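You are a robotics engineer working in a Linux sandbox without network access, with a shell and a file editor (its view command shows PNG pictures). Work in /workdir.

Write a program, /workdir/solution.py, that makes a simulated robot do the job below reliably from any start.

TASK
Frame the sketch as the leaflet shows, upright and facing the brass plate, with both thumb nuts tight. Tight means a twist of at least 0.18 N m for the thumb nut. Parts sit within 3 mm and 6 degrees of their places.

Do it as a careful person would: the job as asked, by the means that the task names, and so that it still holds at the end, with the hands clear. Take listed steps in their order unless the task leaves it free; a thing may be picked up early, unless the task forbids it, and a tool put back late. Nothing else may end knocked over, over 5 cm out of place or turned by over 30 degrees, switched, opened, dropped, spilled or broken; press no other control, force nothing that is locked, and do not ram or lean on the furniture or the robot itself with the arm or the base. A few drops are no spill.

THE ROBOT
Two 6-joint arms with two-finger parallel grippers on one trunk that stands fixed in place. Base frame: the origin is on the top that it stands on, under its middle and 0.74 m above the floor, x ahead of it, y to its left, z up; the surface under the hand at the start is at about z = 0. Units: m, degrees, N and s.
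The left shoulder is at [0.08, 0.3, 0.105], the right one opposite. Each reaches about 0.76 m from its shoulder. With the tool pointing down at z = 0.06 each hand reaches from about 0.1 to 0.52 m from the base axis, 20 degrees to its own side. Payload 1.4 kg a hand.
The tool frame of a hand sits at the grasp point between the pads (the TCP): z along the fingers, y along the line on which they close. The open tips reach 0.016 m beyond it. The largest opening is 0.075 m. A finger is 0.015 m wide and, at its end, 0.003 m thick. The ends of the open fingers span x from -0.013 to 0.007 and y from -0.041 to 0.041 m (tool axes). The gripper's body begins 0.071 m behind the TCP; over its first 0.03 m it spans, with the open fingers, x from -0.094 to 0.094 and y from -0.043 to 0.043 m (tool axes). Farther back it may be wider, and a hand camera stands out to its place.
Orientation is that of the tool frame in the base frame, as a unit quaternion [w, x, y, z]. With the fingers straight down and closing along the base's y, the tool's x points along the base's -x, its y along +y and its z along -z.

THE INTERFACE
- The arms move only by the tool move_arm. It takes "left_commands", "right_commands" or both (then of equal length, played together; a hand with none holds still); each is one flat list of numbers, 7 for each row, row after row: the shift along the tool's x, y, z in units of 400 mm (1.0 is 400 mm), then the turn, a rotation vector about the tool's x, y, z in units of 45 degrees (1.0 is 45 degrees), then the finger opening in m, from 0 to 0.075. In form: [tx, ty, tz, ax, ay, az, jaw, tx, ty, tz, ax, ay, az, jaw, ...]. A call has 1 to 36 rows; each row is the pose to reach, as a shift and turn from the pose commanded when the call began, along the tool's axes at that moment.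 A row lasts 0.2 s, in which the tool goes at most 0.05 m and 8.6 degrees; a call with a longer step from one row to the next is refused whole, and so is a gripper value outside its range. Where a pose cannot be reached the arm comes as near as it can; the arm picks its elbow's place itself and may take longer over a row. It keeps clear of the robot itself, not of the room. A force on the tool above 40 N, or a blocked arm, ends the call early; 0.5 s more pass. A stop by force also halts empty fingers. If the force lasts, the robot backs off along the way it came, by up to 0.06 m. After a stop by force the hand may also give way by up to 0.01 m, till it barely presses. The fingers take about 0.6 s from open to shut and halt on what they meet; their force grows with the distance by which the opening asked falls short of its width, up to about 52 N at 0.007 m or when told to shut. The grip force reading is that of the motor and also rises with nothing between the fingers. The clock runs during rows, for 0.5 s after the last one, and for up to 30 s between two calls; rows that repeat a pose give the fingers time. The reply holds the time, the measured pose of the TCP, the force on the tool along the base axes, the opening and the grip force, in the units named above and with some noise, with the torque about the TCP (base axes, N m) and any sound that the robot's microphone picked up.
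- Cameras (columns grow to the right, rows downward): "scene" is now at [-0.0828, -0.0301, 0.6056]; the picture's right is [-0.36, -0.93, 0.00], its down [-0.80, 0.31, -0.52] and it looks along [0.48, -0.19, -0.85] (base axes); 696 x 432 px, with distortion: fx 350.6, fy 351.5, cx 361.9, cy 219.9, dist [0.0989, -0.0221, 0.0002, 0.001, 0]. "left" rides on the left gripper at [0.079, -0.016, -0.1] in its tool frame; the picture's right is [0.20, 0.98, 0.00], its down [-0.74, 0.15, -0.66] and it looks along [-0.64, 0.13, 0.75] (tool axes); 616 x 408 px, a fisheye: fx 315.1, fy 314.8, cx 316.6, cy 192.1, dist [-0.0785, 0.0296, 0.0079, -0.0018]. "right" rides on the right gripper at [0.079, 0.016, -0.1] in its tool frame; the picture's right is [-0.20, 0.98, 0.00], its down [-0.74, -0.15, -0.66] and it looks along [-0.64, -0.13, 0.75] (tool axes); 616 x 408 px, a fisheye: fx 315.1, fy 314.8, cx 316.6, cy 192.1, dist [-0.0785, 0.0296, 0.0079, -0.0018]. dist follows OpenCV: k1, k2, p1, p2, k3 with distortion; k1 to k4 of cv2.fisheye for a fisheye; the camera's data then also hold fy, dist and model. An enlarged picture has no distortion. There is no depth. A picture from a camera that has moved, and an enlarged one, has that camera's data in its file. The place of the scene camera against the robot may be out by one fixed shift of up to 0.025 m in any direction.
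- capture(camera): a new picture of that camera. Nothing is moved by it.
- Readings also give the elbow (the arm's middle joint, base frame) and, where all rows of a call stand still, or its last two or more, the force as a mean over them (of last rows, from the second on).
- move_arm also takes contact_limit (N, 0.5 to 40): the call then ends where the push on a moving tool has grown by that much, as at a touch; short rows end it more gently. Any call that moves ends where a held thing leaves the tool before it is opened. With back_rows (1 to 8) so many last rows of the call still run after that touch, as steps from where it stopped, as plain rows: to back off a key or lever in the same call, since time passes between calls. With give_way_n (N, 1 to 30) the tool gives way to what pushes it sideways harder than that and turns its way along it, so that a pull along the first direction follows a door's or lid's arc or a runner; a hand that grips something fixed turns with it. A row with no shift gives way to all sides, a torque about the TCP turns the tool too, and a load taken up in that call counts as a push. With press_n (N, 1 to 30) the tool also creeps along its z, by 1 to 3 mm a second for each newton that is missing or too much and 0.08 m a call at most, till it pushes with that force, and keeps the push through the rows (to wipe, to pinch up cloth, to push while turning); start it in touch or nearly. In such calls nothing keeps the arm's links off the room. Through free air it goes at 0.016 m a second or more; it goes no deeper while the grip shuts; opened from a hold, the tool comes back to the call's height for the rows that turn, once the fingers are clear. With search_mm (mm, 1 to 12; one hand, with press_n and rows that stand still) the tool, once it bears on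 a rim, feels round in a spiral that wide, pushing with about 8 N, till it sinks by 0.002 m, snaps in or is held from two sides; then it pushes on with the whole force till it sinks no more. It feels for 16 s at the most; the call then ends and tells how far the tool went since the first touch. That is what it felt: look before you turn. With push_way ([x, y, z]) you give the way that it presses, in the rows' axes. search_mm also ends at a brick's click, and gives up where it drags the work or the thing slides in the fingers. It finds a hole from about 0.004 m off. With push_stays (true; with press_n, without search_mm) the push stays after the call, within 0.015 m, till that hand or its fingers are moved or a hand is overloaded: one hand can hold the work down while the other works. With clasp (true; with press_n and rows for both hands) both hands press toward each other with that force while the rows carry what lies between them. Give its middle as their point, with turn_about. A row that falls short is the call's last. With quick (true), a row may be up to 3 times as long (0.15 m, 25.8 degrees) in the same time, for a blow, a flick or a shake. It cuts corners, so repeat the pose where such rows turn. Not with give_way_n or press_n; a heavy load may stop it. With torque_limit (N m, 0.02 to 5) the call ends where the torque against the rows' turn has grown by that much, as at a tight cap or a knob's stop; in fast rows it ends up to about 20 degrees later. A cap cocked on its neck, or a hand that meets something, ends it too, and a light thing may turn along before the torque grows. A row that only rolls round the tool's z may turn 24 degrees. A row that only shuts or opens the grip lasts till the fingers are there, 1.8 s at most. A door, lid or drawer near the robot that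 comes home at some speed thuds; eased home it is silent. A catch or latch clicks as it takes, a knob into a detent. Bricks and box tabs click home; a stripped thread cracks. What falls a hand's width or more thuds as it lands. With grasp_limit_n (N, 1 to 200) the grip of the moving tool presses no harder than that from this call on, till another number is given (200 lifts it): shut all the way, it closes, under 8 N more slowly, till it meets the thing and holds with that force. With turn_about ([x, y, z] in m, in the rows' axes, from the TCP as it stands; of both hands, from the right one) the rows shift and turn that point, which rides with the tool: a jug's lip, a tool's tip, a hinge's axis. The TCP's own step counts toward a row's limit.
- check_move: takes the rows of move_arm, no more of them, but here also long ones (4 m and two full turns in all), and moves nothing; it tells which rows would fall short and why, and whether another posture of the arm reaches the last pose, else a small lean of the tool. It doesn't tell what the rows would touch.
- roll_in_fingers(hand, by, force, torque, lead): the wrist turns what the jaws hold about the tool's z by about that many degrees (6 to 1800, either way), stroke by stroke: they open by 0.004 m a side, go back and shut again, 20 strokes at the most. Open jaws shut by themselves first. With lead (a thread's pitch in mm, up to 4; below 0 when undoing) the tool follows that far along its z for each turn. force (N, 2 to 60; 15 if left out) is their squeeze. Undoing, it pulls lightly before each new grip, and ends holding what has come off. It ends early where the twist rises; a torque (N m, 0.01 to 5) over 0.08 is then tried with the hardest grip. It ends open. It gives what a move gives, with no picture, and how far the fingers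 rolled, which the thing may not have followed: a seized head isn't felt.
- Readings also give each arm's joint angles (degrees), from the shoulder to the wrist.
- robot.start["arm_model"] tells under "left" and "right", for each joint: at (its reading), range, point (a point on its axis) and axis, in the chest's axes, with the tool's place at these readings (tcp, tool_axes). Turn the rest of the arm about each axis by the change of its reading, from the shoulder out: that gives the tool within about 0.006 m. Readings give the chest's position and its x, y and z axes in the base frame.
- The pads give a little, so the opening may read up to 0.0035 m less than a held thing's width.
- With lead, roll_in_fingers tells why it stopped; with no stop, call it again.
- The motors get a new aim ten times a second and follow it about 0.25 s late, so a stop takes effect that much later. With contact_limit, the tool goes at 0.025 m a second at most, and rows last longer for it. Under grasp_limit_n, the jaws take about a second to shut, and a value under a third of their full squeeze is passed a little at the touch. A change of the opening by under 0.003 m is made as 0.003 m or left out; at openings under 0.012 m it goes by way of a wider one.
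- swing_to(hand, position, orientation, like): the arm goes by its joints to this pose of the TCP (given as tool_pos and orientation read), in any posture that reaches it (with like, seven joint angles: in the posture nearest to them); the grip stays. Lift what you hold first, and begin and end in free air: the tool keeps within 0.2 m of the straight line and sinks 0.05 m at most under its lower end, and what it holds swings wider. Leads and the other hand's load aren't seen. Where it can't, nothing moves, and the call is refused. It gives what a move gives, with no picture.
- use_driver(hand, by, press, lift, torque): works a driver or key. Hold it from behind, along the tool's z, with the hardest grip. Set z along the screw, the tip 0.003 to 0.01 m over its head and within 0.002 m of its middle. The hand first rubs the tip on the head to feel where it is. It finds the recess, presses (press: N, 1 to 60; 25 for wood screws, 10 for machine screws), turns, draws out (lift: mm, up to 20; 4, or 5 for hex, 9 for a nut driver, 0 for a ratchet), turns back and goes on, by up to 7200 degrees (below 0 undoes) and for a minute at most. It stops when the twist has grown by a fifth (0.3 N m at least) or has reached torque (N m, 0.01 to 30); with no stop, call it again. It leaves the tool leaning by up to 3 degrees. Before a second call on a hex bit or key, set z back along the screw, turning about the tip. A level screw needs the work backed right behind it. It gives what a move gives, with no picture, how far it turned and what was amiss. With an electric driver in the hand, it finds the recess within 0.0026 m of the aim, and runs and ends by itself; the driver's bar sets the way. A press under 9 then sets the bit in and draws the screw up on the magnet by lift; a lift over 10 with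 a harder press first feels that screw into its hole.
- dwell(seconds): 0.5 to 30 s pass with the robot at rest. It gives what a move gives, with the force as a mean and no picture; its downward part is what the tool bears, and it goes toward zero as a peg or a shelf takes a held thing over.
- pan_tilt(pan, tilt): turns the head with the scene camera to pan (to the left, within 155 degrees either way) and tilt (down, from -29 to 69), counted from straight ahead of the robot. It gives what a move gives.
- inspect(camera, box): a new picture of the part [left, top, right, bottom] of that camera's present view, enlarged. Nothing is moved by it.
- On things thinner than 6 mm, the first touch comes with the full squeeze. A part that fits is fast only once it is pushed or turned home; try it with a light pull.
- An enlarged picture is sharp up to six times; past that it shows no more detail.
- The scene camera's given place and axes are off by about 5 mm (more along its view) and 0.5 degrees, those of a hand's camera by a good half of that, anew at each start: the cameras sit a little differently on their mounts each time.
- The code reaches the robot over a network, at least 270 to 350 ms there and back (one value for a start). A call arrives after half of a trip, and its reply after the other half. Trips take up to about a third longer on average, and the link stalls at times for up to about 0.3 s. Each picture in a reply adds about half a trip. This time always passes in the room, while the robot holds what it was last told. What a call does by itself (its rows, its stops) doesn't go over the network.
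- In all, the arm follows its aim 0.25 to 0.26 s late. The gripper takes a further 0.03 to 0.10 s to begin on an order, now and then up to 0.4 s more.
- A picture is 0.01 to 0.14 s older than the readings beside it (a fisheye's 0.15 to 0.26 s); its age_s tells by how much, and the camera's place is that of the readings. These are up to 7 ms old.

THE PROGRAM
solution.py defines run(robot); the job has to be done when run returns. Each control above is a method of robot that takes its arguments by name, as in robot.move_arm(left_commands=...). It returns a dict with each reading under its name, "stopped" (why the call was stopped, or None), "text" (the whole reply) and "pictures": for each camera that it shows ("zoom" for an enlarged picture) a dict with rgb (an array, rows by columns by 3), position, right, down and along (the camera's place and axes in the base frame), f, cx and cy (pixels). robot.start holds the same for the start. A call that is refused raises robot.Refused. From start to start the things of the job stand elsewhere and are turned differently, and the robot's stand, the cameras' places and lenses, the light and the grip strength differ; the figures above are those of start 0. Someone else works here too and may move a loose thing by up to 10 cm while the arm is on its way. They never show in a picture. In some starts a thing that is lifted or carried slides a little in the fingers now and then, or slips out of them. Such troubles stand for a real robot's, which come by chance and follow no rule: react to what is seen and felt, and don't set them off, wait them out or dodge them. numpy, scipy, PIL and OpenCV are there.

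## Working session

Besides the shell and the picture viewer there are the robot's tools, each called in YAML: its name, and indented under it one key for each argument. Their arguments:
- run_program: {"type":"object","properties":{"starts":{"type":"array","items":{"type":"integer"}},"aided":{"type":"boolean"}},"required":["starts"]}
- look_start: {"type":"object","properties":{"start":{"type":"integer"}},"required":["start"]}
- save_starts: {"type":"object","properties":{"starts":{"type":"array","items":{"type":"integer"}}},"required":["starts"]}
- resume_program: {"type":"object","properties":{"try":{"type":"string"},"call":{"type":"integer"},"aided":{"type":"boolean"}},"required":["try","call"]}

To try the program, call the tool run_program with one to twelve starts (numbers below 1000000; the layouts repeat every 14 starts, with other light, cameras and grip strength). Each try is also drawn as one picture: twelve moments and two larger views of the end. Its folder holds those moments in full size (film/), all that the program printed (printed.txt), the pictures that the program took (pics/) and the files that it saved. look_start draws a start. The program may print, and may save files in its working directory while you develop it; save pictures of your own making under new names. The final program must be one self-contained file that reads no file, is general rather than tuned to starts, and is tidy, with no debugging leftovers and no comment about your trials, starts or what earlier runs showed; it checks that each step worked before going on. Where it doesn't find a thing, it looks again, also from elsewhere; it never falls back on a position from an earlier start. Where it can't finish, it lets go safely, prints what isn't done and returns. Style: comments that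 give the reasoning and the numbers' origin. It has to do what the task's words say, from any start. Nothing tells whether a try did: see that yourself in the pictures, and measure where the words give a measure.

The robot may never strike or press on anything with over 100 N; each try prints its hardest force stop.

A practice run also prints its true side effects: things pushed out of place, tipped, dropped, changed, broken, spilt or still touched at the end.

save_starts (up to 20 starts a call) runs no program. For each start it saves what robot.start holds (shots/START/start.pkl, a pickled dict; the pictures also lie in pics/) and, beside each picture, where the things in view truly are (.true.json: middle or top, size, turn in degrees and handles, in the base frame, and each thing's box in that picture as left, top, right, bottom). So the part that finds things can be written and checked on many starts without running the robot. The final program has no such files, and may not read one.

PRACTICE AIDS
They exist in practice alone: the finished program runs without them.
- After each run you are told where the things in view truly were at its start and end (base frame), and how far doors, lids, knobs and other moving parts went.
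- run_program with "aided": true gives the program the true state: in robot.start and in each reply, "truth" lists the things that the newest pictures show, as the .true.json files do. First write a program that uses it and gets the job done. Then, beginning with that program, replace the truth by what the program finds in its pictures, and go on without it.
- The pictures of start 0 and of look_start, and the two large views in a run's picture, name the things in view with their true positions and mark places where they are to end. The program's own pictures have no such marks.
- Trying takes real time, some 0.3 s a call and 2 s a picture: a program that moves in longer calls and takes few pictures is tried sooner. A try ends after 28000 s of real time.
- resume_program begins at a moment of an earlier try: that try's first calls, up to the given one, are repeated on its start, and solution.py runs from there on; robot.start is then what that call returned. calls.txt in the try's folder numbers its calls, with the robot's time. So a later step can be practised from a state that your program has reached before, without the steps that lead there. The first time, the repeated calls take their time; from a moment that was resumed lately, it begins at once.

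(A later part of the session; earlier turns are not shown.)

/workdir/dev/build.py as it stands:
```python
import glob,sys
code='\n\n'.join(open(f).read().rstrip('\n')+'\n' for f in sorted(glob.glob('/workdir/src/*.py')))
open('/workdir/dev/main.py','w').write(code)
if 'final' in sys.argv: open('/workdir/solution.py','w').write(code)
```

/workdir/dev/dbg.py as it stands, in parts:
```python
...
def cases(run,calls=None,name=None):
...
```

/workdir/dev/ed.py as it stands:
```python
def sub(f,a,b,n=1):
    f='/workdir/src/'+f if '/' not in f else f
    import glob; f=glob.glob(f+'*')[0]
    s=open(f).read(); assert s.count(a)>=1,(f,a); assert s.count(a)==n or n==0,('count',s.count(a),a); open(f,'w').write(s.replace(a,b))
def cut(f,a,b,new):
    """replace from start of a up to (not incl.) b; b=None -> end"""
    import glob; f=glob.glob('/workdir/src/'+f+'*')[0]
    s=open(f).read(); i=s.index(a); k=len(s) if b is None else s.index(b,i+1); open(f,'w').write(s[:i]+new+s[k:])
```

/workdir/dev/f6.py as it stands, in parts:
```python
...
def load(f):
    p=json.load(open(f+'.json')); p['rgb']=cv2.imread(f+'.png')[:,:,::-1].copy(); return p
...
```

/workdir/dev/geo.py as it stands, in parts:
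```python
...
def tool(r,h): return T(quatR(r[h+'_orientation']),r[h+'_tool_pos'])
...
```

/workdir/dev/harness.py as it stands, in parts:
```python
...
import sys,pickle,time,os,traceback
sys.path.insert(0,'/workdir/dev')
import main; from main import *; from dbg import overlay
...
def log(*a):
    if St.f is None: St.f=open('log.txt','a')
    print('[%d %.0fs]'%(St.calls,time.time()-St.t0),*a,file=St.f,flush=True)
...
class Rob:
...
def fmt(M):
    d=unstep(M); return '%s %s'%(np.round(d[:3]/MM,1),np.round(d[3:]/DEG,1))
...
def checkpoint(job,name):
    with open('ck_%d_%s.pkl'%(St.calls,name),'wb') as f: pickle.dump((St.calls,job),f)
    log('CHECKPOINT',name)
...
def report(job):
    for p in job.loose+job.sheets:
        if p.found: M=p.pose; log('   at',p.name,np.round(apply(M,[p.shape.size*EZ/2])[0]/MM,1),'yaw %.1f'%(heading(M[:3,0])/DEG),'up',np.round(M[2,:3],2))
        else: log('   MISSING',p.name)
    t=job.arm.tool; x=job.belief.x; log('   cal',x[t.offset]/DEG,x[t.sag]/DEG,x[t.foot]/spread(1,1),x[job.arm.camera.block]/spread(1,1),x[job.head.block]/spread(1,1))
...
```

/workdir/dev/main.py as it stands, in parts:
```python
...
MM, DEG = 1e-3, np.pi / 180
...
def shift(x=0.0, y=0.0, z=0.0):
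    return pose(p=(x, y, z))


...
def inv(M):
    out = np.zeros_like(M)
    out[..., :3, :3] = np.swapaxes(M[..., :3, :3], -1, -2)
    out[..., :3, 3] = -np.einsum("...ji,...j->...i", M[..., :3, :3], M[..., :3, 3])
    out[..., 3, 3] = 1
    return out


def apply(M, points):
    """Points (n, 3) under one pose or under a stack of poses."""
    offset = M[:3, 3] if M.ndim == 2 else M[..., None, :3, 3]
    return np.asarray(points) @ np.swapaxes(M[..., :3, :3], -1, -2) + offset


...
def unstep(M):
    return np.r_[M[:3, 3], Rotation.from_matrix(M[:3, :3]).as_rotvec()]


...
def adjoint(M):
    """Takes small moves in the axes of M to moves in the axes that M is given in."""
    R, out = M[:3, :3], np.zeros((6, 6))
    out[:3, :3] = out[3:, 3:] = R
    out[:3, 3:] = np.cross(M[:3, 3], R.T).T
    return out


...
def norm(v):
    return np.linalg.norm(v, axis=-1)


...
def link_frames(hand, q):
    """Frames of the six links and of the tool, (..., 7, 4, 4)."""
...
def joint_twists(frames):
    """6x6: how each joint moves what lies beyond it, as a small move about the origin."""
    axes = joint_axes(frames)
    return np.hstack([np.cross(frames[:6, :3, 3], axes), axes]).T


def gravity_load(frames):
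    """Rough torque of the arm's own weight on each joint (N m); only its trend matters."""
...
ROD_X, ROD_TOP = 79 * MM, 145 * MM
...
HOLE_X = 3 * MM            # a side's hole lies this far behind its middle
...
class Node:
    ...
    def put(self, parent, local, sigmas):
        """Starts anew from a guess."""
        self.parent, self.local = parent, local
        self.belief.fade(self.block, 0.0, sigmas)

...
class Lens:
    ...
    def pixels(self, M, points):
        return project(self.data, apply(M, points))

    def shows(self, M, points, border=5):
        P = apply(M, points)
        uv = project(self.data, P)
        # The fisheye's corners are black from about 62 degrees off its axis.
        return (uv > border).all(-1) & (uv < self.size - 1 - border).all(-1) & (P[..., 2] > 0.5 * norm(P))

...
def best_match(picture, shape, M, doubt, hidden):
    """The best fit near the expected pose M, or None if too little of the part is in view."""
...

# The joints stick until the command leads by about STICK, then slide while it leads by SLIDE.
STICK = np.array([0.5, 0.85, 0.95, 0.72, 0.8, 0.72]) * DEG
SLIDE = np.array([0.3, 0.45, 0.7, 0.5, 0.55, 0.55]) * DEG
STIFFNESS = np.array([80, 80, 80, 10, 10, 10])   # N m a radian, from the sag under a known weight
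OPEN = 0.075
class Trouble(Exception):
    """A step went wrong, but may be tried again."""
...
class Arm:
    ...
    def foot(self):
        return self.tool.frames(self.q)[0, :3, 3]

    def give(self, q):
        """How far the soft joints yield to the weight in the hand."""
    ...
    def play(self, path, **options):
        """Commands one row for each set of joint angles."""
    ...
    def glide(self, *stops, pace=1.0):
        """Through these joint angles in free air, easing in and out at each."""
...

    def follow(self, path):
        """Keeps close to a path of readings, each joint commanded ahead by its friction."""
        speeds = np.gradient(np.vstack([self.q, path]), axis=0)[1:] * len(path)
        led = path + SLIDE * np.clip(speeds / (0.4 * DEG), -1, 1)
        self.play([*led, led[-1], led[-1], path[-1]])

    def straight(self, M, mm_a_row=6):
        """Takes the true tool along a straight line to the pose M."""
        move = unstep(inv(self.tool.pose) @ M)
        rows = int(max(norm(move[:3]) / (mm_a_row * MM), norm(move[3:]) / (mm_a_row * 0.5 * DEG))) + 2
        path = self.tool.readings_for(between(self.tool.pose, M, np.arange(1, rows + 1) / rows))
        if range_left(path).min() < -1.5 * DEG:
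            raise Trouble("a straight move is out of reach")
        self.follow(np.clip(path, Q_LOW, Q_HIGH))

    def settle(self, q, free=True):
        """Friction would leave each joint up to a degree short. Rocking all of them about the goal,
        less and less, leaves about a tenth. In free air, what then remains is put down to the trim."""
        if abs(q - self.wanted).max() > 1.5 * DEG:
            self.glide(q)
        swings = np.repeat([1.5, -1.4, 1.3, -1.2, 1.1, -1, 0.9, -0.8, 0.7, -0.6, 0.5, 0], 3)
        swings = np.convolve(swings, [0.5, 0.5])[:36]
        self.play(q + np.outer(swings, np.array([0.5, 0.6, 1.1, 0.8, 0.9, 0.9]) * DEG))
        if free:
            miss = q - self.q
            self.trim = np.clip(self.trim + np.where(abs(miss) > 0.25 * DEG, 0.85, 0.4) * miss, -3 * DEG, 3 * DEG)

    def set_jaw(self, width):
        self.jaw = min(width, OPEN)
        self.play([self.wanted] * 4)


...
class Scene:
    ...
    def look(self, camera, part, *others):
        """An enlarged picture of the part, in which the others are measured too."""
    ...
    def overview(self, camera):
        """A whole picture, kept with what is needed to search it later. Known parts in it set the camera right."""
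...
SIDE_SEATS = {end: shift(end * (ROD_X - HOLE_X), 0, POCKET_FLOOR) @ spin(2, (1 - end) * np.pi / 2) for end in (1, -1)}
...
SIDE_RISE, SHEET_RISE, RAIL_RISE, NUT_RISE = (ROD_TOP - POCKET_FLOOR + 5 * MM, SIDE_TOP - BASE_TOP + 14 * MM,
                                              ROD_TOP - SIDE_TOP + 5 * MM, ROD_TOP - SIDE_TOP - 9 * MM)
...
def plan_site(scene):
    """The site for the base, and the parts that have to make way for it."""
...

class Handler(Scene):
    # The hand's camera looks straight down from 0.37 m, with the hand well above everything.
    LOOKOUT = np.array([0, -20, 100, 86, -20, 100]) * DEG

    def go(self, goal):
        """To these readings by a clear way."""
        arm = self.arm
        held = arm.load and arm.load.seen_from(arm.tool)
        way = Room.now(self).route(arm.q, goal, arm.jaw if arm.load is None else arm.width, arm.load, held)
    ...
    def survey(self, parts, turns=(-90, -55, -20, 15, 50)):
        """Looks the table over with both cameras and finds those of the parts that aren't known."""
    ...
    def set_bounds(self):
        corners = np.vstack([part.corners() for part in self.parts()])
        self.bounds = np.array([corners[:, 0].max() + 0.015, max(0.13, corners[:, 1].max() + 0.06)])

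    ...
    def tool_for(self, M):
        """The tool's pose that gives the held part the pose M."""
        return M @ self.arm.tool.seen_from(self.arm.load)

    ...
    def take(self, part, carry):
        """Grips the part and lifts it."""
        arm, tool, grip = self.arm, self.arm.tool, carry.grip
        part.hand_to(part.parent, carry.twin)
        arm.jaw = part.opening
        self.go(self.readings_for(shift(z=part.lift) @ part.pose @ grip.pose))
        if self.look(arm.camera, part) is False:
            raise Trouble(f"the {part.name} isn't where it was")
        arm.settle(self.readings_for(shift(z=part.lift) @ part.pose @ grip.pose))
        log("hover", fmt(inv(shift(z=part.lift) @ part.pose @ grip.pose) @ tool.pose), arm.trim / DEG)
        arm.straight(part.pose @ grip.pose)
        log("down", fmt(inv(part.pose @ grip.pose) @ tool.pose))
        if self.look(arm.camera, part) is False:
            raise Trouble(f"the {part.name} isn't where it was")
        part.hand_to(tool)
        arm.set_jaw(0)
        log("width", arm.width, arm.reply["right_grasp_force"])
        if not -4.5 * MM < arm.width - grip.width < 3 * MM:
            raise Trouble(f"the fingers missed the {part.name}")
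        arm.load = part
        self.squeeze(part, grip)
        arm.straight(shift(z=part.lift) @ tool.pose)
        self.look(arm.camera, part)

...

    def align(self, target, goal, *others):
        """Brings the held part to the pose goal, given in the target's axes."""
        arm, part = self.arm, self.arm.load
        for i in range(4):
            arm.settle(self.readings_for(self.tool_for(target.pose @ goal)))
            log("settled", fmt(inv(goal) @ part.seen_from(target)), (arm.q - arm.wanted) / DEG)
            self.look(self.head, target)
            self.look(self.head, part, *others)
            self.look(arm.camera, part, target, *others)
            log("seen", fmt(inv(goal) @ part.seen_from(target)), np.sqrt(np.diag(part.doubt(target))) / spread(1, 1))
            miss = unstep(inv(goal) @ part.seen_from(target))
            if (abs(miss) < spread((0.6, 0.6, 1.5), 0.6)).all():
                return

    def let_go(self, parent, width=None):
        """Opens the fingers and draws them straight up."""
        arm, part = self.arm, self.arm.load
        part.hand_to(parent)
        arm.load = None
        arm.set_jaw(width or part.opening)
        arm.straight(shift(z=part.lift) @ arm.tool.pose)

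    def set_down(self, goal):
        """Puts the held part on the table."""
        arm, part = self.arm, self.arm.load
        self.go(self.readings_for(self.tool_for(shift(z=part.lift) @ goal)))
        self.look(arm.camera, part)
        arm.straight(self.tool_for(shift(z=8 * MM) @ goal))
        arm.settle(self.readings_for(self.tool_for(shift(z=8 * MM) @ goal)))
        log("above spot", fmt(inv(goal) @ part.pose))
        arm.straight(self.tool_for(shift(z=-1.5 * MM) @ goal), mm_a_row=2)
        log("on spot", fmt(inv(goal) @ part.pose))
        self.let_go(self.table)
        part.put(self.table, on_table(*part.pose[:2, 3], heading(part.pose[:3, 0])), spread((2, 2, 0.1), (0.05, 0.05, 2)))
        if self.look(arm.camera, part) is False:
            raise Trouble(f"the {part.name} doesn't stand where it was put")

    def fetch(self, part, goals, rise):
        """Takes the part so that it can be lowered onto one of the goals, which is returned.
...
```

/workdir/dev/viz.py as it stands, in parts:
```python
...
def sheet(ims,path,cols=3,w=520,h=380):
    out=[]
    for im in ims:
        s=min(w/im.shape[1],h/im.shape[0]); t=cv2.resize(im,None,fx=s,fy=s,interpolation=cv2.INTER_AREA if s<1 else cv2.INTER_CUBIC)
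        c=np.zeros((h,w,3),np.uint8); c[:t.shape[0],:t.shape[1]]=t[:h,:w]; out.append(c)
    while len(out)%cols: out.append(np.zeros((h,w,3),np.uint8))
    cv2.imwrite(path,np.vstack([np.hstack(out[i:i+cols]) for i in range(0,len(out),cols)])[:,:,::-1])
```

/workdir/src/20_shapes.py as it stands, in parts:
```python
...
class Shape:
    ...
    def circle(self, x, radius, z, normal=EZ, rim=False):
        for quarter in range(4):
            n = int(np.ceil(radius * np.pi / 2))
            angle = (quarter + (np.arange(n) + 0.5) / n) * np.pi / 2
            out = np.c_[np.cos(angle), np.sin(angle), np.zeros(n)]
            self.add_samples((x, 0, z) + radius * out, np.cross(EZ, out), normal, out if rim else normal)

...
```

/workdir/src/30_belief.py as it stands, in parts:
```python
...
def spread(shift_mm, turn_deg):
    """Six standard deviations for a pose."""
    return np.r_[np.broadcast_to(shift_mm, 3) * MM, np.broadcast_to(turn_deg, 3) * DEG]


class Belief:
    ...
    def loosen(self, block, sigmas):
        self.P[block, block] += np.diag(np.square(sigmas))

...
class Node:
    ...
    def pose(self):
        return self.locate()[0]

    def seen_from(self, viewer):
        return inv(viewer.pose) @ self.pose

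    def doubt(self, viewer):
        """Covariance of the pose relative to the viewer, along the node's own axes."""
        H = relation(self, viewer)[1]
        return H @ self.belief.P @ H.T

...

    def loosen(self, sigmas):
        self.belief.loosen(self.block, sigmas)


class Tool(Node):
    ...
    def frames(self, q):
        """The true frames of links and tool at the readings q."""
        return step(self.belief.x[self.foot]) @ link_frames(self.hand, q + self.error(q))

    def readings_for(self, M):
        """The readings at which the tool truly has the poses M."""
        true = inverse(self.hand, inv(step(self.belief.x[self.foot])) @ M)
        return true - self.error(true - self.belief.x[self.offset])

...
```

```bash
cd /workdir; python - <<'E'
import sys; sys.path.insert(0,'dev')
from ed import *
cut('50','# The joints stick until','STIFFNESS','''# A slowly moving joint trails its command by this much, and by 0.14 degrees more for each N m that it bears.
FRICTION = np.array([0.45, 0.17, 0.15, 0.75, 0.8, 0.68]) * DEG
''')
cut('50','''    def follow(self''','''    def straight(self''','''    def friction(self, q):
        return FRICTION + 0.14 * DEG * abs(gravity_load(link_frames(self.hand, q)) + self.give(q) * STIFFNESS)

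    def follow(self, path):
        """Keeps close to a path of readings, each joint commanded ahead by its friction."""
        travel = np.gradient(np.vstack([self.q, path]), axis=0)[1:] * len(path)
        led = path + self.friction(path) * np.clip(travel / (0.4 * DEG), -1, 1)
        self.play([*led, *[led[-1]] * 4, path[-1]])

''')
cut('50','''    def settle(self''','''    def set_jaw''','''    def settle(self, q, joints=6):
        """Friction would leave each joint up to a degree short. Rocking them about the goal, less and less,
        leaves about a tenth. What then remains is put down to the trim."""
        if abs(q - self.wanted).max() > 1.5 * DEG:
            self.glide(q)
        rocked = np.arange(6) < joints
        swings = np.convolve(np.repeat([1.5, -1.4, 1.3, -1.2, 1.1, -1, 0.9, -0.8, 0.7, -0.6, 0.5, 0], 3), [0.5, 0.5])[:36]
        self.play(q + np.outer(swings, np.maximum(self.friction(q) * (1.1, 0.8, 1.15, 1, 1.1, 1.3), 0.5 * DEG) * rocked))
        miss = (q - self.q) * rocked
        self.trim = np.clip(self.trim + np.where(abs(miss) > 0.25 * DEG, 0.85, 0.4) * miss, -1.5 * DEG, 1.5 * DEG)

    def point_slopes(self, point):
        """How each joint moves a point that rides with the tool: 3x6."""
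        return (adjoint(shift(*-point)) @ joint_twists(self.tool.frames(self.q)))[:3]

    def dip(self, point, depth):
        """Lowers a point by the shoulder alone. At the shoulder's height that is straight down,
        and friction, which holds the other joints, can't lead it astray."""
        turn = -depth / self.point_slopes(point)[2, 1]
        self.follow(self.q + np.outer(np.linspace(0, turn, 7)[1:], np.eye(6)[1]))

''')
sub('30','''    def loosen(self, sigmas):
        self.belief.loosen(self.block, sigmas)
''','''    def loosen(self, sigmas, axes=np.eye(4)):
        """It may have moved by that much, along axes that are given in its own."""
        root = adjoint(axes) * sigmas
        self.belief.P[self.block, self.block] += root @ root.T
''')
cut('80','''        arm.settle(self.readings_for(shift(z=part.lift) @ part.pose @ grip.pose))''','''        arm.straight(part.pose @ grip.pose)''','')
cut('80','''    def align(''','''    def let_go''','''    def check_hold(self, *others):
        """Measures anew how the part lies in the fingers, since it may slide along the pads at any time."""
        arm, part = self.arm, self.arm.load
        for slide in (1, 3):
            part.loosen(spread((2.5 * slide, 0.1, 2.5 * slide), (0.15, 1.5 * slide, 0.15)), arm.tool.seen_from(part))
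            if self.look(arm.camera, part, *others) is not False:
                return
        raise Trouble(f"the {part.name} isn't in the fingers as it was")

    def watch(self, *targets):
        """Measures the held part and what it is to go into, from the hand and from the head."""
        self.check_hold(*targets)
        self.look(self.head, self.arm.load, *targets)

    def aim(self, part_pose, point, tolerance, *targets):
        """Holds the part so that a dip takes it through the pose part_pose(), with its point within the tolerance."""
        arm, part = self.arm, self.arm.load

        def goal():
            q = self.readings_for(self.tool_for(part_pose()))
            q[1] += HOVER / arm.point_slopes(apply(part_pose(), point))[2, 1]
            return q, arm.tool.frames(q)[6] @ part.seen_from(arm.tool)

        def miss():
            return apply(inv(goal()[1]) @ part.pose, point) - point

        def aimed(slack):
            turn = unstep(inv(goal()[1]) @ part.pose)[3:]
            return (abs(miss()) < slack * np.array(tolerance)).all(), (abs(turn) < slack * np.array([0.6, 0.8, 0.3]) * DEG).all()

        for _ in range(5):
            for _ in range(4):
                if aimed(1)[1]:
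                    # The wrist is left as it is, and the big joints alone bring the point to its place.
                    change = np.linalg.solve(arm.point_slopes(apply(part.pose, point))[:, :3], -part.pose[:3, :3] @ miss())
                    arm.settle(arm.q + np.r_[change, 0, 0, 0], joints=3)
                else:
                    arm.settle(goal()[0])
                log("  settled", miss() / MM, fmt(inv(goal()[1]) @ part.pose), arm.trim / DEG)
                if all(aimed(1)):
                    break
            self.watch(*targets)
            log("  watched", miss() / MM, fmt(inv(goal()[1]) @ part.pose), np.sqrt(np.diag(part.doubt(targets[0]))) / spread(1, 1))
            if all(aimed(1.4)):
                return

''')
sub('80','''        self.look(arm.camera, part)

    def squeeze''','''        self.check_hold()

    def squeeze''')
cut('80','''        self.look(arm.camera, part)
        arm.straight(self.tool_for(shift(z=8''','''        log("on spot"''','''        self.check_hold()
        arm.straight(self.tool_for(shift(z=-2 * MM) @ goal), mm_a_row=4)
''')
sub('80','''class Handler(Scene):''','''HOVER = 4 * MM   # the rocking stays within this


class Handler(Scene):''')
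E
cat > src/90_job.py <<'E'
# ---------------------------------------------------------------- the leaflet's steps

class Framer(Handler):
    def height(self, point):
        """How high a point of the held part is above the base's foot."""
        return apply(self.arm.load.seen_from(self.base), point)[2]

    def lower(self, seat, height, **options):
        self.arm.straight(self.tool_for(self.base.pose @ shift(z=height) @ seat), **options)
        log("lowered to", height / MM, fmt(inv(shift(z=height) @ seat) @ self.arm.load.seen_from(self.base)))

    def bring(self, part, seats, rise):
        """Takes the part to above one of the seats, and returns which."""
        goal = self.fetch(part, self.base.pose @ np.array(seats), rise)
        seat = min(seats, key=lambda seat: norm((self.base.pose @ seat - goal).ravel()))
        self.go(self.readings_for(self.tool_for(self.base.pose @ shift(z=rise + 8 * MM) @ seat)))
        return seat

    def thread_on(self, seat, hole, tolerance, depth):
        """Gets the rod's tip into the held part's hole."""
        arm, part = self.arm, self.arm.load
        entry = shift(z=ROD_TOP - seat[2, 3]) @ seat
        self.look(self.head, self.base)
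        self.watch(self.base)
        for _ in range(5):
            self.aim(lambda: self.base.pose @ entry, hole, tolerance, self.base)
            arm.dip(apply(part.pose, hole), self.height(hole) - ROD_TOP + depth)
            log("dipped", fmt(inv(entry) @ part.seen_from(self.base)))
            self.watch(self.base)
            log("  seen", fmt(inv(entry) @ part.seen_from(self.base)))
            off = apply(inv(entry) @ part.seen_from(self.base), hole) - hole
            if off[2] < -depth / 2 and norm(off[:2]) < 3 * MM:
                return
            self.lower(entry, HOVER + 2 * MM)
        raise Trouble(f"the {part.name} doesn't go onto the rod")

    def seat(self, seat, width=None):
        """Lowers the held part the last of the way, lets go, and checks how it sits."""
        part = self.arm.load
        self.lower(seat, -2 * MM, mm_a_row=3)
        self.let_go(self.base, width)
        part.put(self.base, seat, spread((0.7, 0.7, 1.5), (0.4, 0.4, 1.5)))
        self.look(self.arm.camera, part, self.base)
        self.look(self.head, part, self.base)
        log("seated", fmt(inv(seat) @ part.seen_from(self.base)))

    def fit_side(self, side, end):
        seat = self.bring(side, [SIDE_SEATS[end]], SIDE_RISE)
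        self.thread_on(seat, np.array([HOLE_X, 0, 0]), (0.8 * MM, 0.8 * MM, 2 * MM), 8 * MM)
        for height in (0.07, 0.015):
            self.lower(seat, height)
            self.check_hold()
        self.seat(seat)
E
python dev/build.py
cat > solution.py <<'E'
import sys; sys.path.insert(0,'/workdir/dev')
from harness import *
def run(robot):
    j=Framer(Rob(robot)); arm=j.arm; base=j.base
    j.overview(j.head)
    arm.glide(arm.q-np.array([0,30,0,0,0,0])*DEG)
    j.survey(j.loose); j.set_bounds()
    report(j); checkpoint(j,'survey')
    site,moved=plan_site(j)
    j.set_down(j.fetch(base,[site],base.lift))
    j.look(j.head,base); log('base off by',fmt(inv(site)@base.pose))
    checkpoint(j,'base')
    for side,end in zip(j.sides,(-1,1)):
        j.fit_side(side,end); checkpoint(j,'side')
E
cat > dev/ll <<'E'
#!/bin/bash
# newest log from the first line matching $1, without good 'see' lines
d=$(ls -d /workdir/runs/${2:-}* | tail -1); awk -v p="${1:-.}" '$0~p{f=1} f' $d/log.txt | grep -v "see .* True\|see .* -$" | cut -c1-190
E
chmod +x dev/ll
```

```text
(no output)
```

run_program:
  starts: [8]
  aided: true

```text
start 8: the program ran to its end; ended at 266 s after 106 calls; force stops 0; side effects: none; picture: runs/020_start8/film.png
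truly, at the start (base frame, m): frame base middle [0.174, -0.122, 0.073], turned -144.0 degrees; frame side middle [0.363, -0.299, 0.051], turned 34.0 degrees; frame side middle [0.424, -0.243, 0.051], turned 13.0 degrees; ball and cone sketch middle [0.411, -0.089, 0.053], turned -87.0 degrees; window mount middle [0.371, -0.091, 0.053], turned -87.0 degrees; acrylic pane middle [0.331, -0.094, 0.053], turned -87.0 degrees; top rail middle [0.264, 0.147, 0.007], turned -9.0 degrees; thumb nut middle [0.235, -0.301, 0.009], turned -58.0 degrees; thumb nut middle [0.292, -0.272, 0.009], turned 122.0 degrees; manikin chest middle [0.351, 0.41, 0.05], turned -90.0 degrees; manikin forearm middle [0.281, 0.377, 0.052], turned -90.0 degrees; manikin forearm middle [0.281, 0.447, 0.052], turned -90.0 degrees; framing leaflet middle [0.575, -0.176, 0.133], turned -87.0 degrees; peg board middle [0.283, 0.45, 0.021], turned -90.0 degrees; sheet rack middle [0.369, -0.092, 0.012], turned -87.0 degrees; manikin upper arm middle [0.213, 0.413, 0.033], turned -90.0 degrees
truly, at the end (base frame, m): frame base middle [0.175, -0.048, 0.073], turned -138.0 degrees; frame side middle [0.232, 0.003, 0.067], turned 42.0 degrees; frame side middle [0.119, -0.099, 0.067], turned -137.0 degrees; ball and cone sketch middle [0.411, -0.089, 0.053], turned -87.0 degrees; window mount middle [0.371, -0.091, 0.053], turned -87.0 degrees; acrylic pane middle [0.331, -0.094, 0.053], turned -87.0 degrees; top rail middle [0.264, 0.147, 0.007], turned -9.0 degrees; thumb nut middle [0.235, -0.301, 0.009], turned -58.0 degrees; thumb nut middle [0.292, -0.272, 0.009], turned 122.0 degrees; manikin chest middle [0.351, 0.41, 0.05], turned -90.0 degrees; manikin forearm middle [0.281, 0.377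, 0.052], turned -90.0 degrees; manikin forearm middle [0.281, 0.447, 0.052], turned -90.0 degrees; peg board middle [0.283, 0.45, 0.021], turned -90.0 degrees; manikin upper arm middle [0.213, 0.413, 0.033], turned -90.0 degrees; manikin thigh middle [0.351, 0.525, 0.05], turned -90.0 degrees; manikin shin middle [0.288, 0.525, 0.05], turned -90.0 degrees
```

```bash
cd /workdir; dev/ll survey
```

```text
[21 28s] CHECKPOINT survey
[21 29s] site 9.9 14.5 4.0 [170.  -37.2   0. ] [  -0.   -0. -138.] 0
[21 35s] plan 1.6697525792575663 [-79.   0. 100.] [ 119.3 -119.3   15.7] None
[25 40s] down [-1.3  0.9  1.9] [ 0.4 -0.1  0.3]
[27 41s] width 0.0051 54.3
[32 46s] on spot [-0.4  2.7 -0.4] [ 0.3 -0.2  0.2]
[36 49s] base off by [-1.1  3.2  0. ] [0.  0.  0.6]
[36 49s] CHECKPOINT base
[36 49s] plan 0.9277208125163793 [ 0.  0. 82.] [  0. 152.   0.] None
[39 53s] down [ 1.6 -0.5  1.9] [0.1 0.4 0.1]
[41 54s] width 0.0351 54.9
[48 64s]   settled [-1.35 -1.01 -2.66] [-1.3 -1.  -2.6] [-0.1  1.9 -0.2] [ 0.03 -0.02 -0.28  0.    0.    0.  ]
[50 68s]   settled [-0.   -0.27 -1.52] [-0.  -0.3 -1.5] [-0.1  0.2 -0.1] [ 0.03 -0.07 -0.33  0.03 -0.03 -0.04]
[52 70s]   watched [-0.05  0.97 -1.53] [-0.   1.  -1.5] [ 0.1  0.2 -0. ] [0.29 0.16 0.56 0.15 0.21 0.19]
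[53 71s] dipped [ 0.9  0.8 -7.6] [-0.5  1.1 -0. ]
[55 73s]   seen [ 1.   0.4 -7.8] [-0.5  1.1 -0.1]
[56 75s] lowered to 70.0 [1.  0.1 2.5] [ 0.  -0.4 -0. ]
[58 78s] lowered to 15.0 [ 2.9 -0.2  0.8] [-0.2 -0.5 -0.1]
[60 81s] lowered to -2.0 [ 3.  -0.   3.7] [ 0.1 -0.5  0. ]
[64 84s] seated [ 0.6 -0.1 -1.1] [-0.   0.4 -0.2]
[64 84s] CHECKPOINT side
[64 86s] plan inf [ 0.  0. 82.] [  -0. -124.   -0.] (np.float64(3.34965209162617), '[ 0.  0. 82.] [ 119.8 -119.8   14.7]', '[ 359.9 -331.2    0. ] [  0.   0. 142.]')
[67 89s] down [-0.4  0.3  3.1] [-0.4  0.3 -0.2]
[69 91s] width 0.0238 55.1
[76 108s] on spot [-0.5 -1.5  0.2] [-0.2 -0.1  0.2]
[79 110s] plan 0.6032104196230893 [ 0.  0. 82.] [-171.7    0.    54.1] None
[82 114s] down [-1.3  0.4  0.8] [ 0.2  0.  -0.3]
[84 115s] width 0.0351 55.1
[92 127s]   settled [ 0.47 -0.61  0.71] [ 0.5 -0.6  0.7] [-0.2 -0.1  0.2] [ 0.07 -0.07 -0.27  0.01  0.21  0.  ]
[94 129s]   watched [ 0.55 -0.3   0.2 ] [ 0.6 -0.3  0.2] [-0.  -0.1  0.1] [0.17 0.14 0.37 0.14 0.22 0.24]
[95 131s] dipped [-1.1  0.6 -7.5] [ 1.9 -1.8 -0.1]
[97 132s]   seen [-0.6 -0.4 -7.6] [ 1.7 -1.9  0.1]
[98 134s] lowered to 70.0 [0.5 0.7 0.3] [ 0.2 -0.2 -0.3]
[100 137s] lowered to 15.0 [-0.4  0.4  0.7] [ 0.1 -0.  -0.3]
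[102 139s] lowered to -2.0 [-0.6  0.1  4.7] [-0.1  0.3  0.1]
[106 142s] seated [ 0.4  0.  -0.9] [-0.2 -0.5  0.8]
[106 142s] CHECKPOINT side
```

```bash
cd /workdir; cat > dev/t10.py <<'E'
import sys,glob; sys.path.insert(0,'/workdir/dev')
from harness import *; import harness
harness.log=print
for f in sorted(glob.glob('/workdir/runs/020*/ck*'),key=lambda f:int(f.split('_')[-2])):
    _,j=pickle.load(open(f,'rb')); t=j.arm.tool; x=j.belief.x; s=np.sqrt(np.diag(j.belief.P))
    print(f[-16:],'off',x[t.offset]/DEG,'sag',x[t.sag]/DEG,'\n    foot',x[t.foot]/spread(1,1),s[t.foot]/spread(1,1),'cam',x[j.arm.camera.block]/spread(1,1),'\n    head',x[j.head.block]/spread(1,1),'base',fmt(j.base.pose))
E
python dev/t10.py; dev/v 020 3 520 0059 0063 0064 0105 0106
```

```text
ck_21_survey.pkl off [ 1.38  0.63 -0.03 -0.84  0.97 -3.21] sag [ 0.    0.01  0.   -0.05  0.01  0.  ] 
    foot [ 0.25 11.7   1.57  0.07 -1.24  0.03] [2.61 2.79 5.11 0.15 0.13 0.2 ] cam [ 0.05 -0.5  -0.38 -0.03  0.01 -0.04] 
    head [ 1.89 -6.63 -4.74 -0.08 -0.07 -0.06] base [ 173.6 -113.1    0.1] [   0.     0.  -143.8]
8/ck_36_base.pkl off [ 0.54  0.19 -0.36 -0.15  0.54 -4.33] sag [ 0.    0.11 -0.01  0.06 -0.   -0.01] 
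    foot [-0.23 11.26 -2.12 -0.04 -1.16  0.01] [2.23 1.92 2.5  0.14 0.11 0.2 ] cam [ 1.94 -2.65 -2.2  -0.1  -0.11  0.03] 
    head [ 2.9  -5.75 -4.83 -0.06 -0.13 -0.18] base [172.9 -38.8   0. ] [   0.     0.  -137.4]
8/ck_64_side.pkl off [ 0.73  0.07  0.32 -0.76  0.63 -4.09] sag [ 0.    0.1   0.01  0.11  0.01 -0.01] 
    foot [-0.19 10.95 -3.8  -0.16 -1.09  0.01] [2.22 1.91 1.76 0.11 0.1  0.2 ] cam [ 1.34  0.34 -7.13  0.14  0.2   0.12] 
    head [ 2.34 -5.37 -5.07 -0.03 -0.09 -0.21] base [172.9 -38.7   0.1] [   0.1   -0.  -137.3]
/ck_106_side.pkl off [ 0.65  0.11  0.6  -0.94  0.25 -4.04] sag [ 0.    0.06 -0.    0.31  0.25 -0.01] 
    foot [ 0.31 10.36 -2.97 -0.23 -1.05  0.01] [1.73 1.71 1.26 0.09 0.08 0.2 ] cam [ 1.44 -0.68 -6.4  -0.13  0.15 -0.03] 
    head [ 2.66 -5.1  -4.5   0.02 -0.11 -0.24] base [173.2 -39.1   0.1] [   0.    -0.  -137.3]
9
```

View /tmp/a.png

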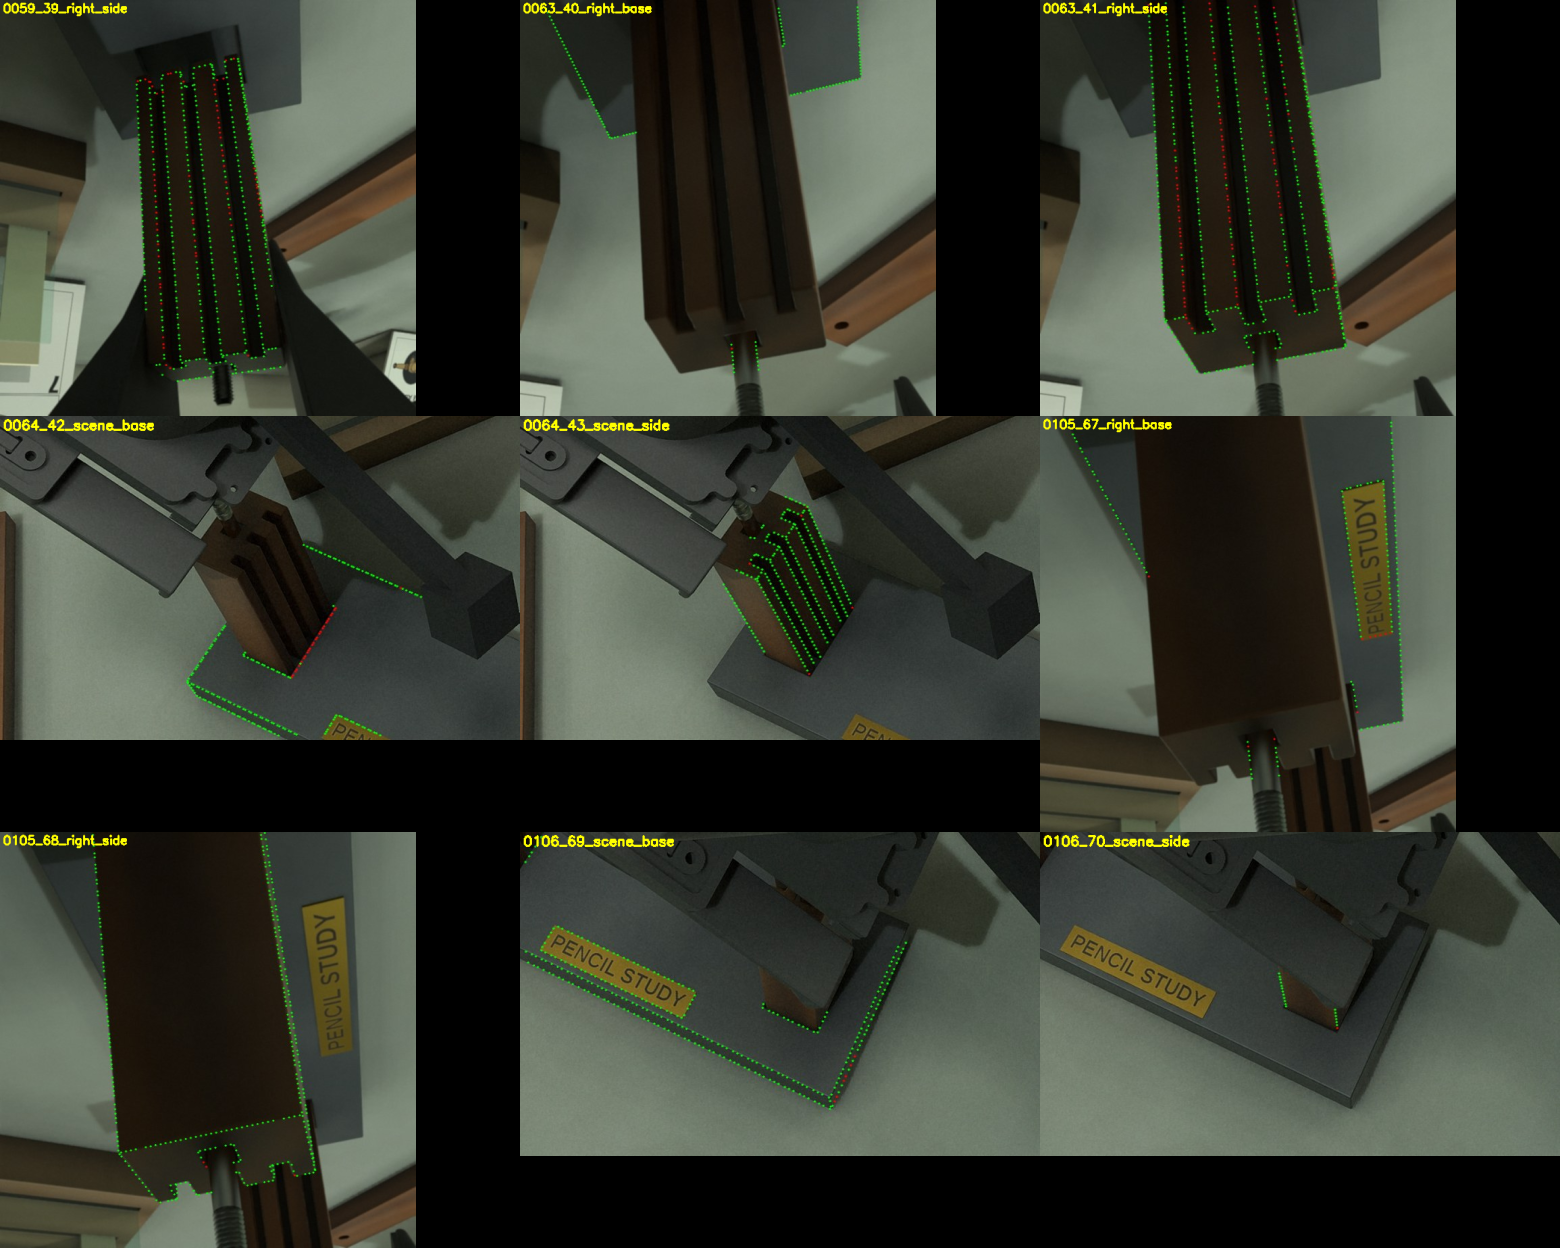

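```bash
cd /workdir; cat > dev/t11.py <<'E'
import sys; sys.path.insert(0,'/workdir/dev')
from harness import *; from dbg import *
ims=[]
for call,name,p,sh,M,S,h in cases('020',None,'base'):
    m=best_match(p,sh,M,S+np.diag(spread(1,1)**2),h)
    if m is None or len(m.points)<300: continue
    for e in(1,-1):
        tip=np.array([[e*.079,0,.145]])
        if p.shows(m.M,tip,25)[0] and not h(apply(m.M,tip+[0,0,.002]))[0]:
            u=p.pixels(m.M,tip)[0]; k=8; r=int(np.clip(.014*p.data['f']/norm(apply(m.M,tip))[0],12,45))
            if r<14: continue
            o=np.round(u).astype(int)-r
            if (o<0).any(): continue
            c=cv2.resize(p.data['rgb'][o[1]:o[1]+2*r,o[0]:o[0]+2*r],None,fx=k,fy=k,interpolation=cv2.INTER_CUBIC); c=np.clip(c*1.8,0,255).astype(np.uint8)
            a=np.linspace(0,6.28,16)
            for z,rad,col in((.145,.0019,(255,0,0)),(.143,.0019,(0,255,0)),(.131,.003,(0,0,255))):
                for v in p.pixels(m.M,np.c_[e*.079+rad*np.cos(a),rad*np.sin(a),a*0+z]): cv2.circle(c,tuple(np.round((v-o+.5)*k).astype(int).tolist()),2,col,-1)
            cv2.putText(c,str(call),(4,22),0,.8,(255,255,0),2); ims.append(c)
print(len(ims)); sheet(ims[:10],'/tmp/a.png',5,300,300)
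E
python dev/t11.py
```

```text
22
```

View /tmp/a.png

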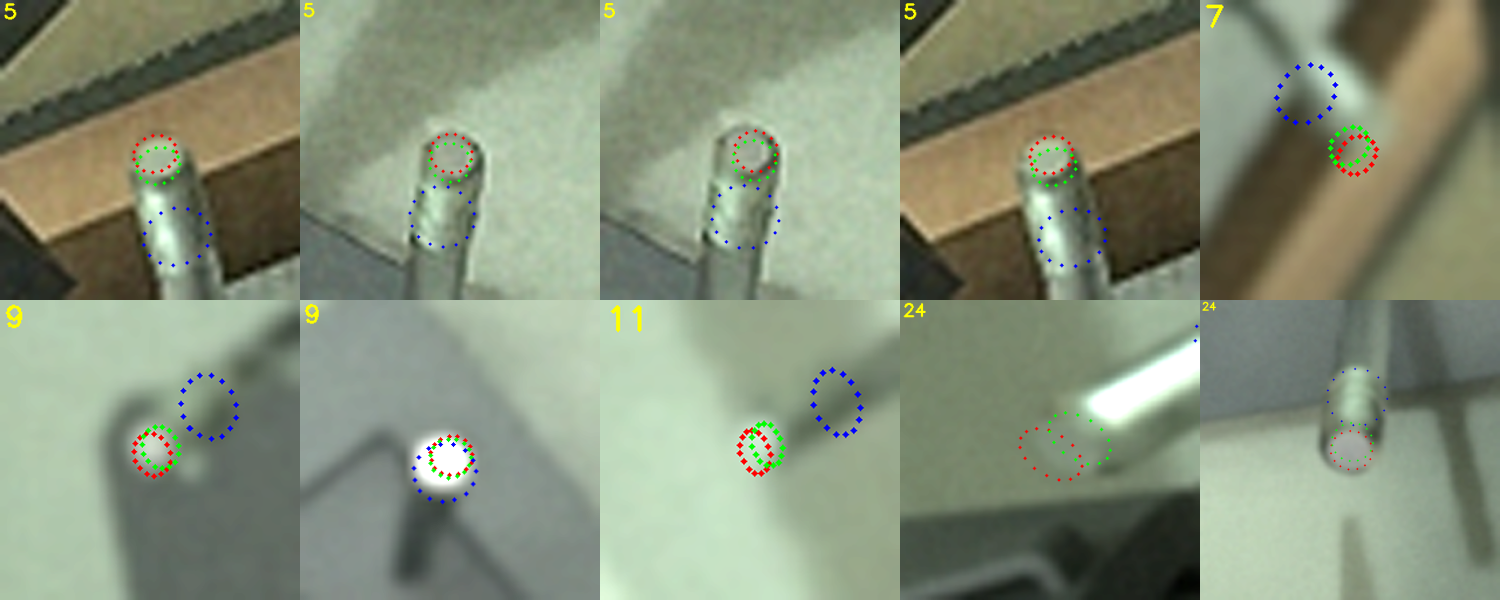

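```bash
cd /workdir && ls && wc -l src/*.py dev/*.py
```

```text
dev
pics
runs
shots
solution.py
src
start0
    11 src/00_head.py
   151 src/10_geometry.py
   181 src/20_shapes.py
   153 src/30_belief.py
   270 src/40_pictures.py
   173 src/50_arm.py
   201 src/60_scene.py
   253 src/70_plans.py
   202 src/80_handling.py
    53 src/90_job.py
     4 dev/build.py
    28 dev/ctl.py
    31 dev/dbg.py
     8 dev/ed.py
    14 dev/f1.py
    28 dev/f2.py
    48 dev/f3.py
     6 dev/f4.py
    61 dev/f5.py
    20 dev/f6.py
    60 dev/geo.py
    73 dev/harness.py
    21 dev/k1.py
    56 dev/k2.py
    13 dev/k3.py
  1666 dev/main.py
  1560 dev/main_old.py
    21 dev/map.py
    23 dev/resid.py
    35 dev/rob.py
    20 dev/t1.py
     6 dev/t10.py
    19 dev/t11.py
    16 dev/t2.py
    36 dev/t3.py
    11 dev/t4.py
     8 dev/t5.py
    12 dev/t6.py
     6 dev/t7.py
    10 dev/t8.py
     7 dev/t9.py
   114 dev/trk.py
     8 dev/viz.py
  5697 total
```

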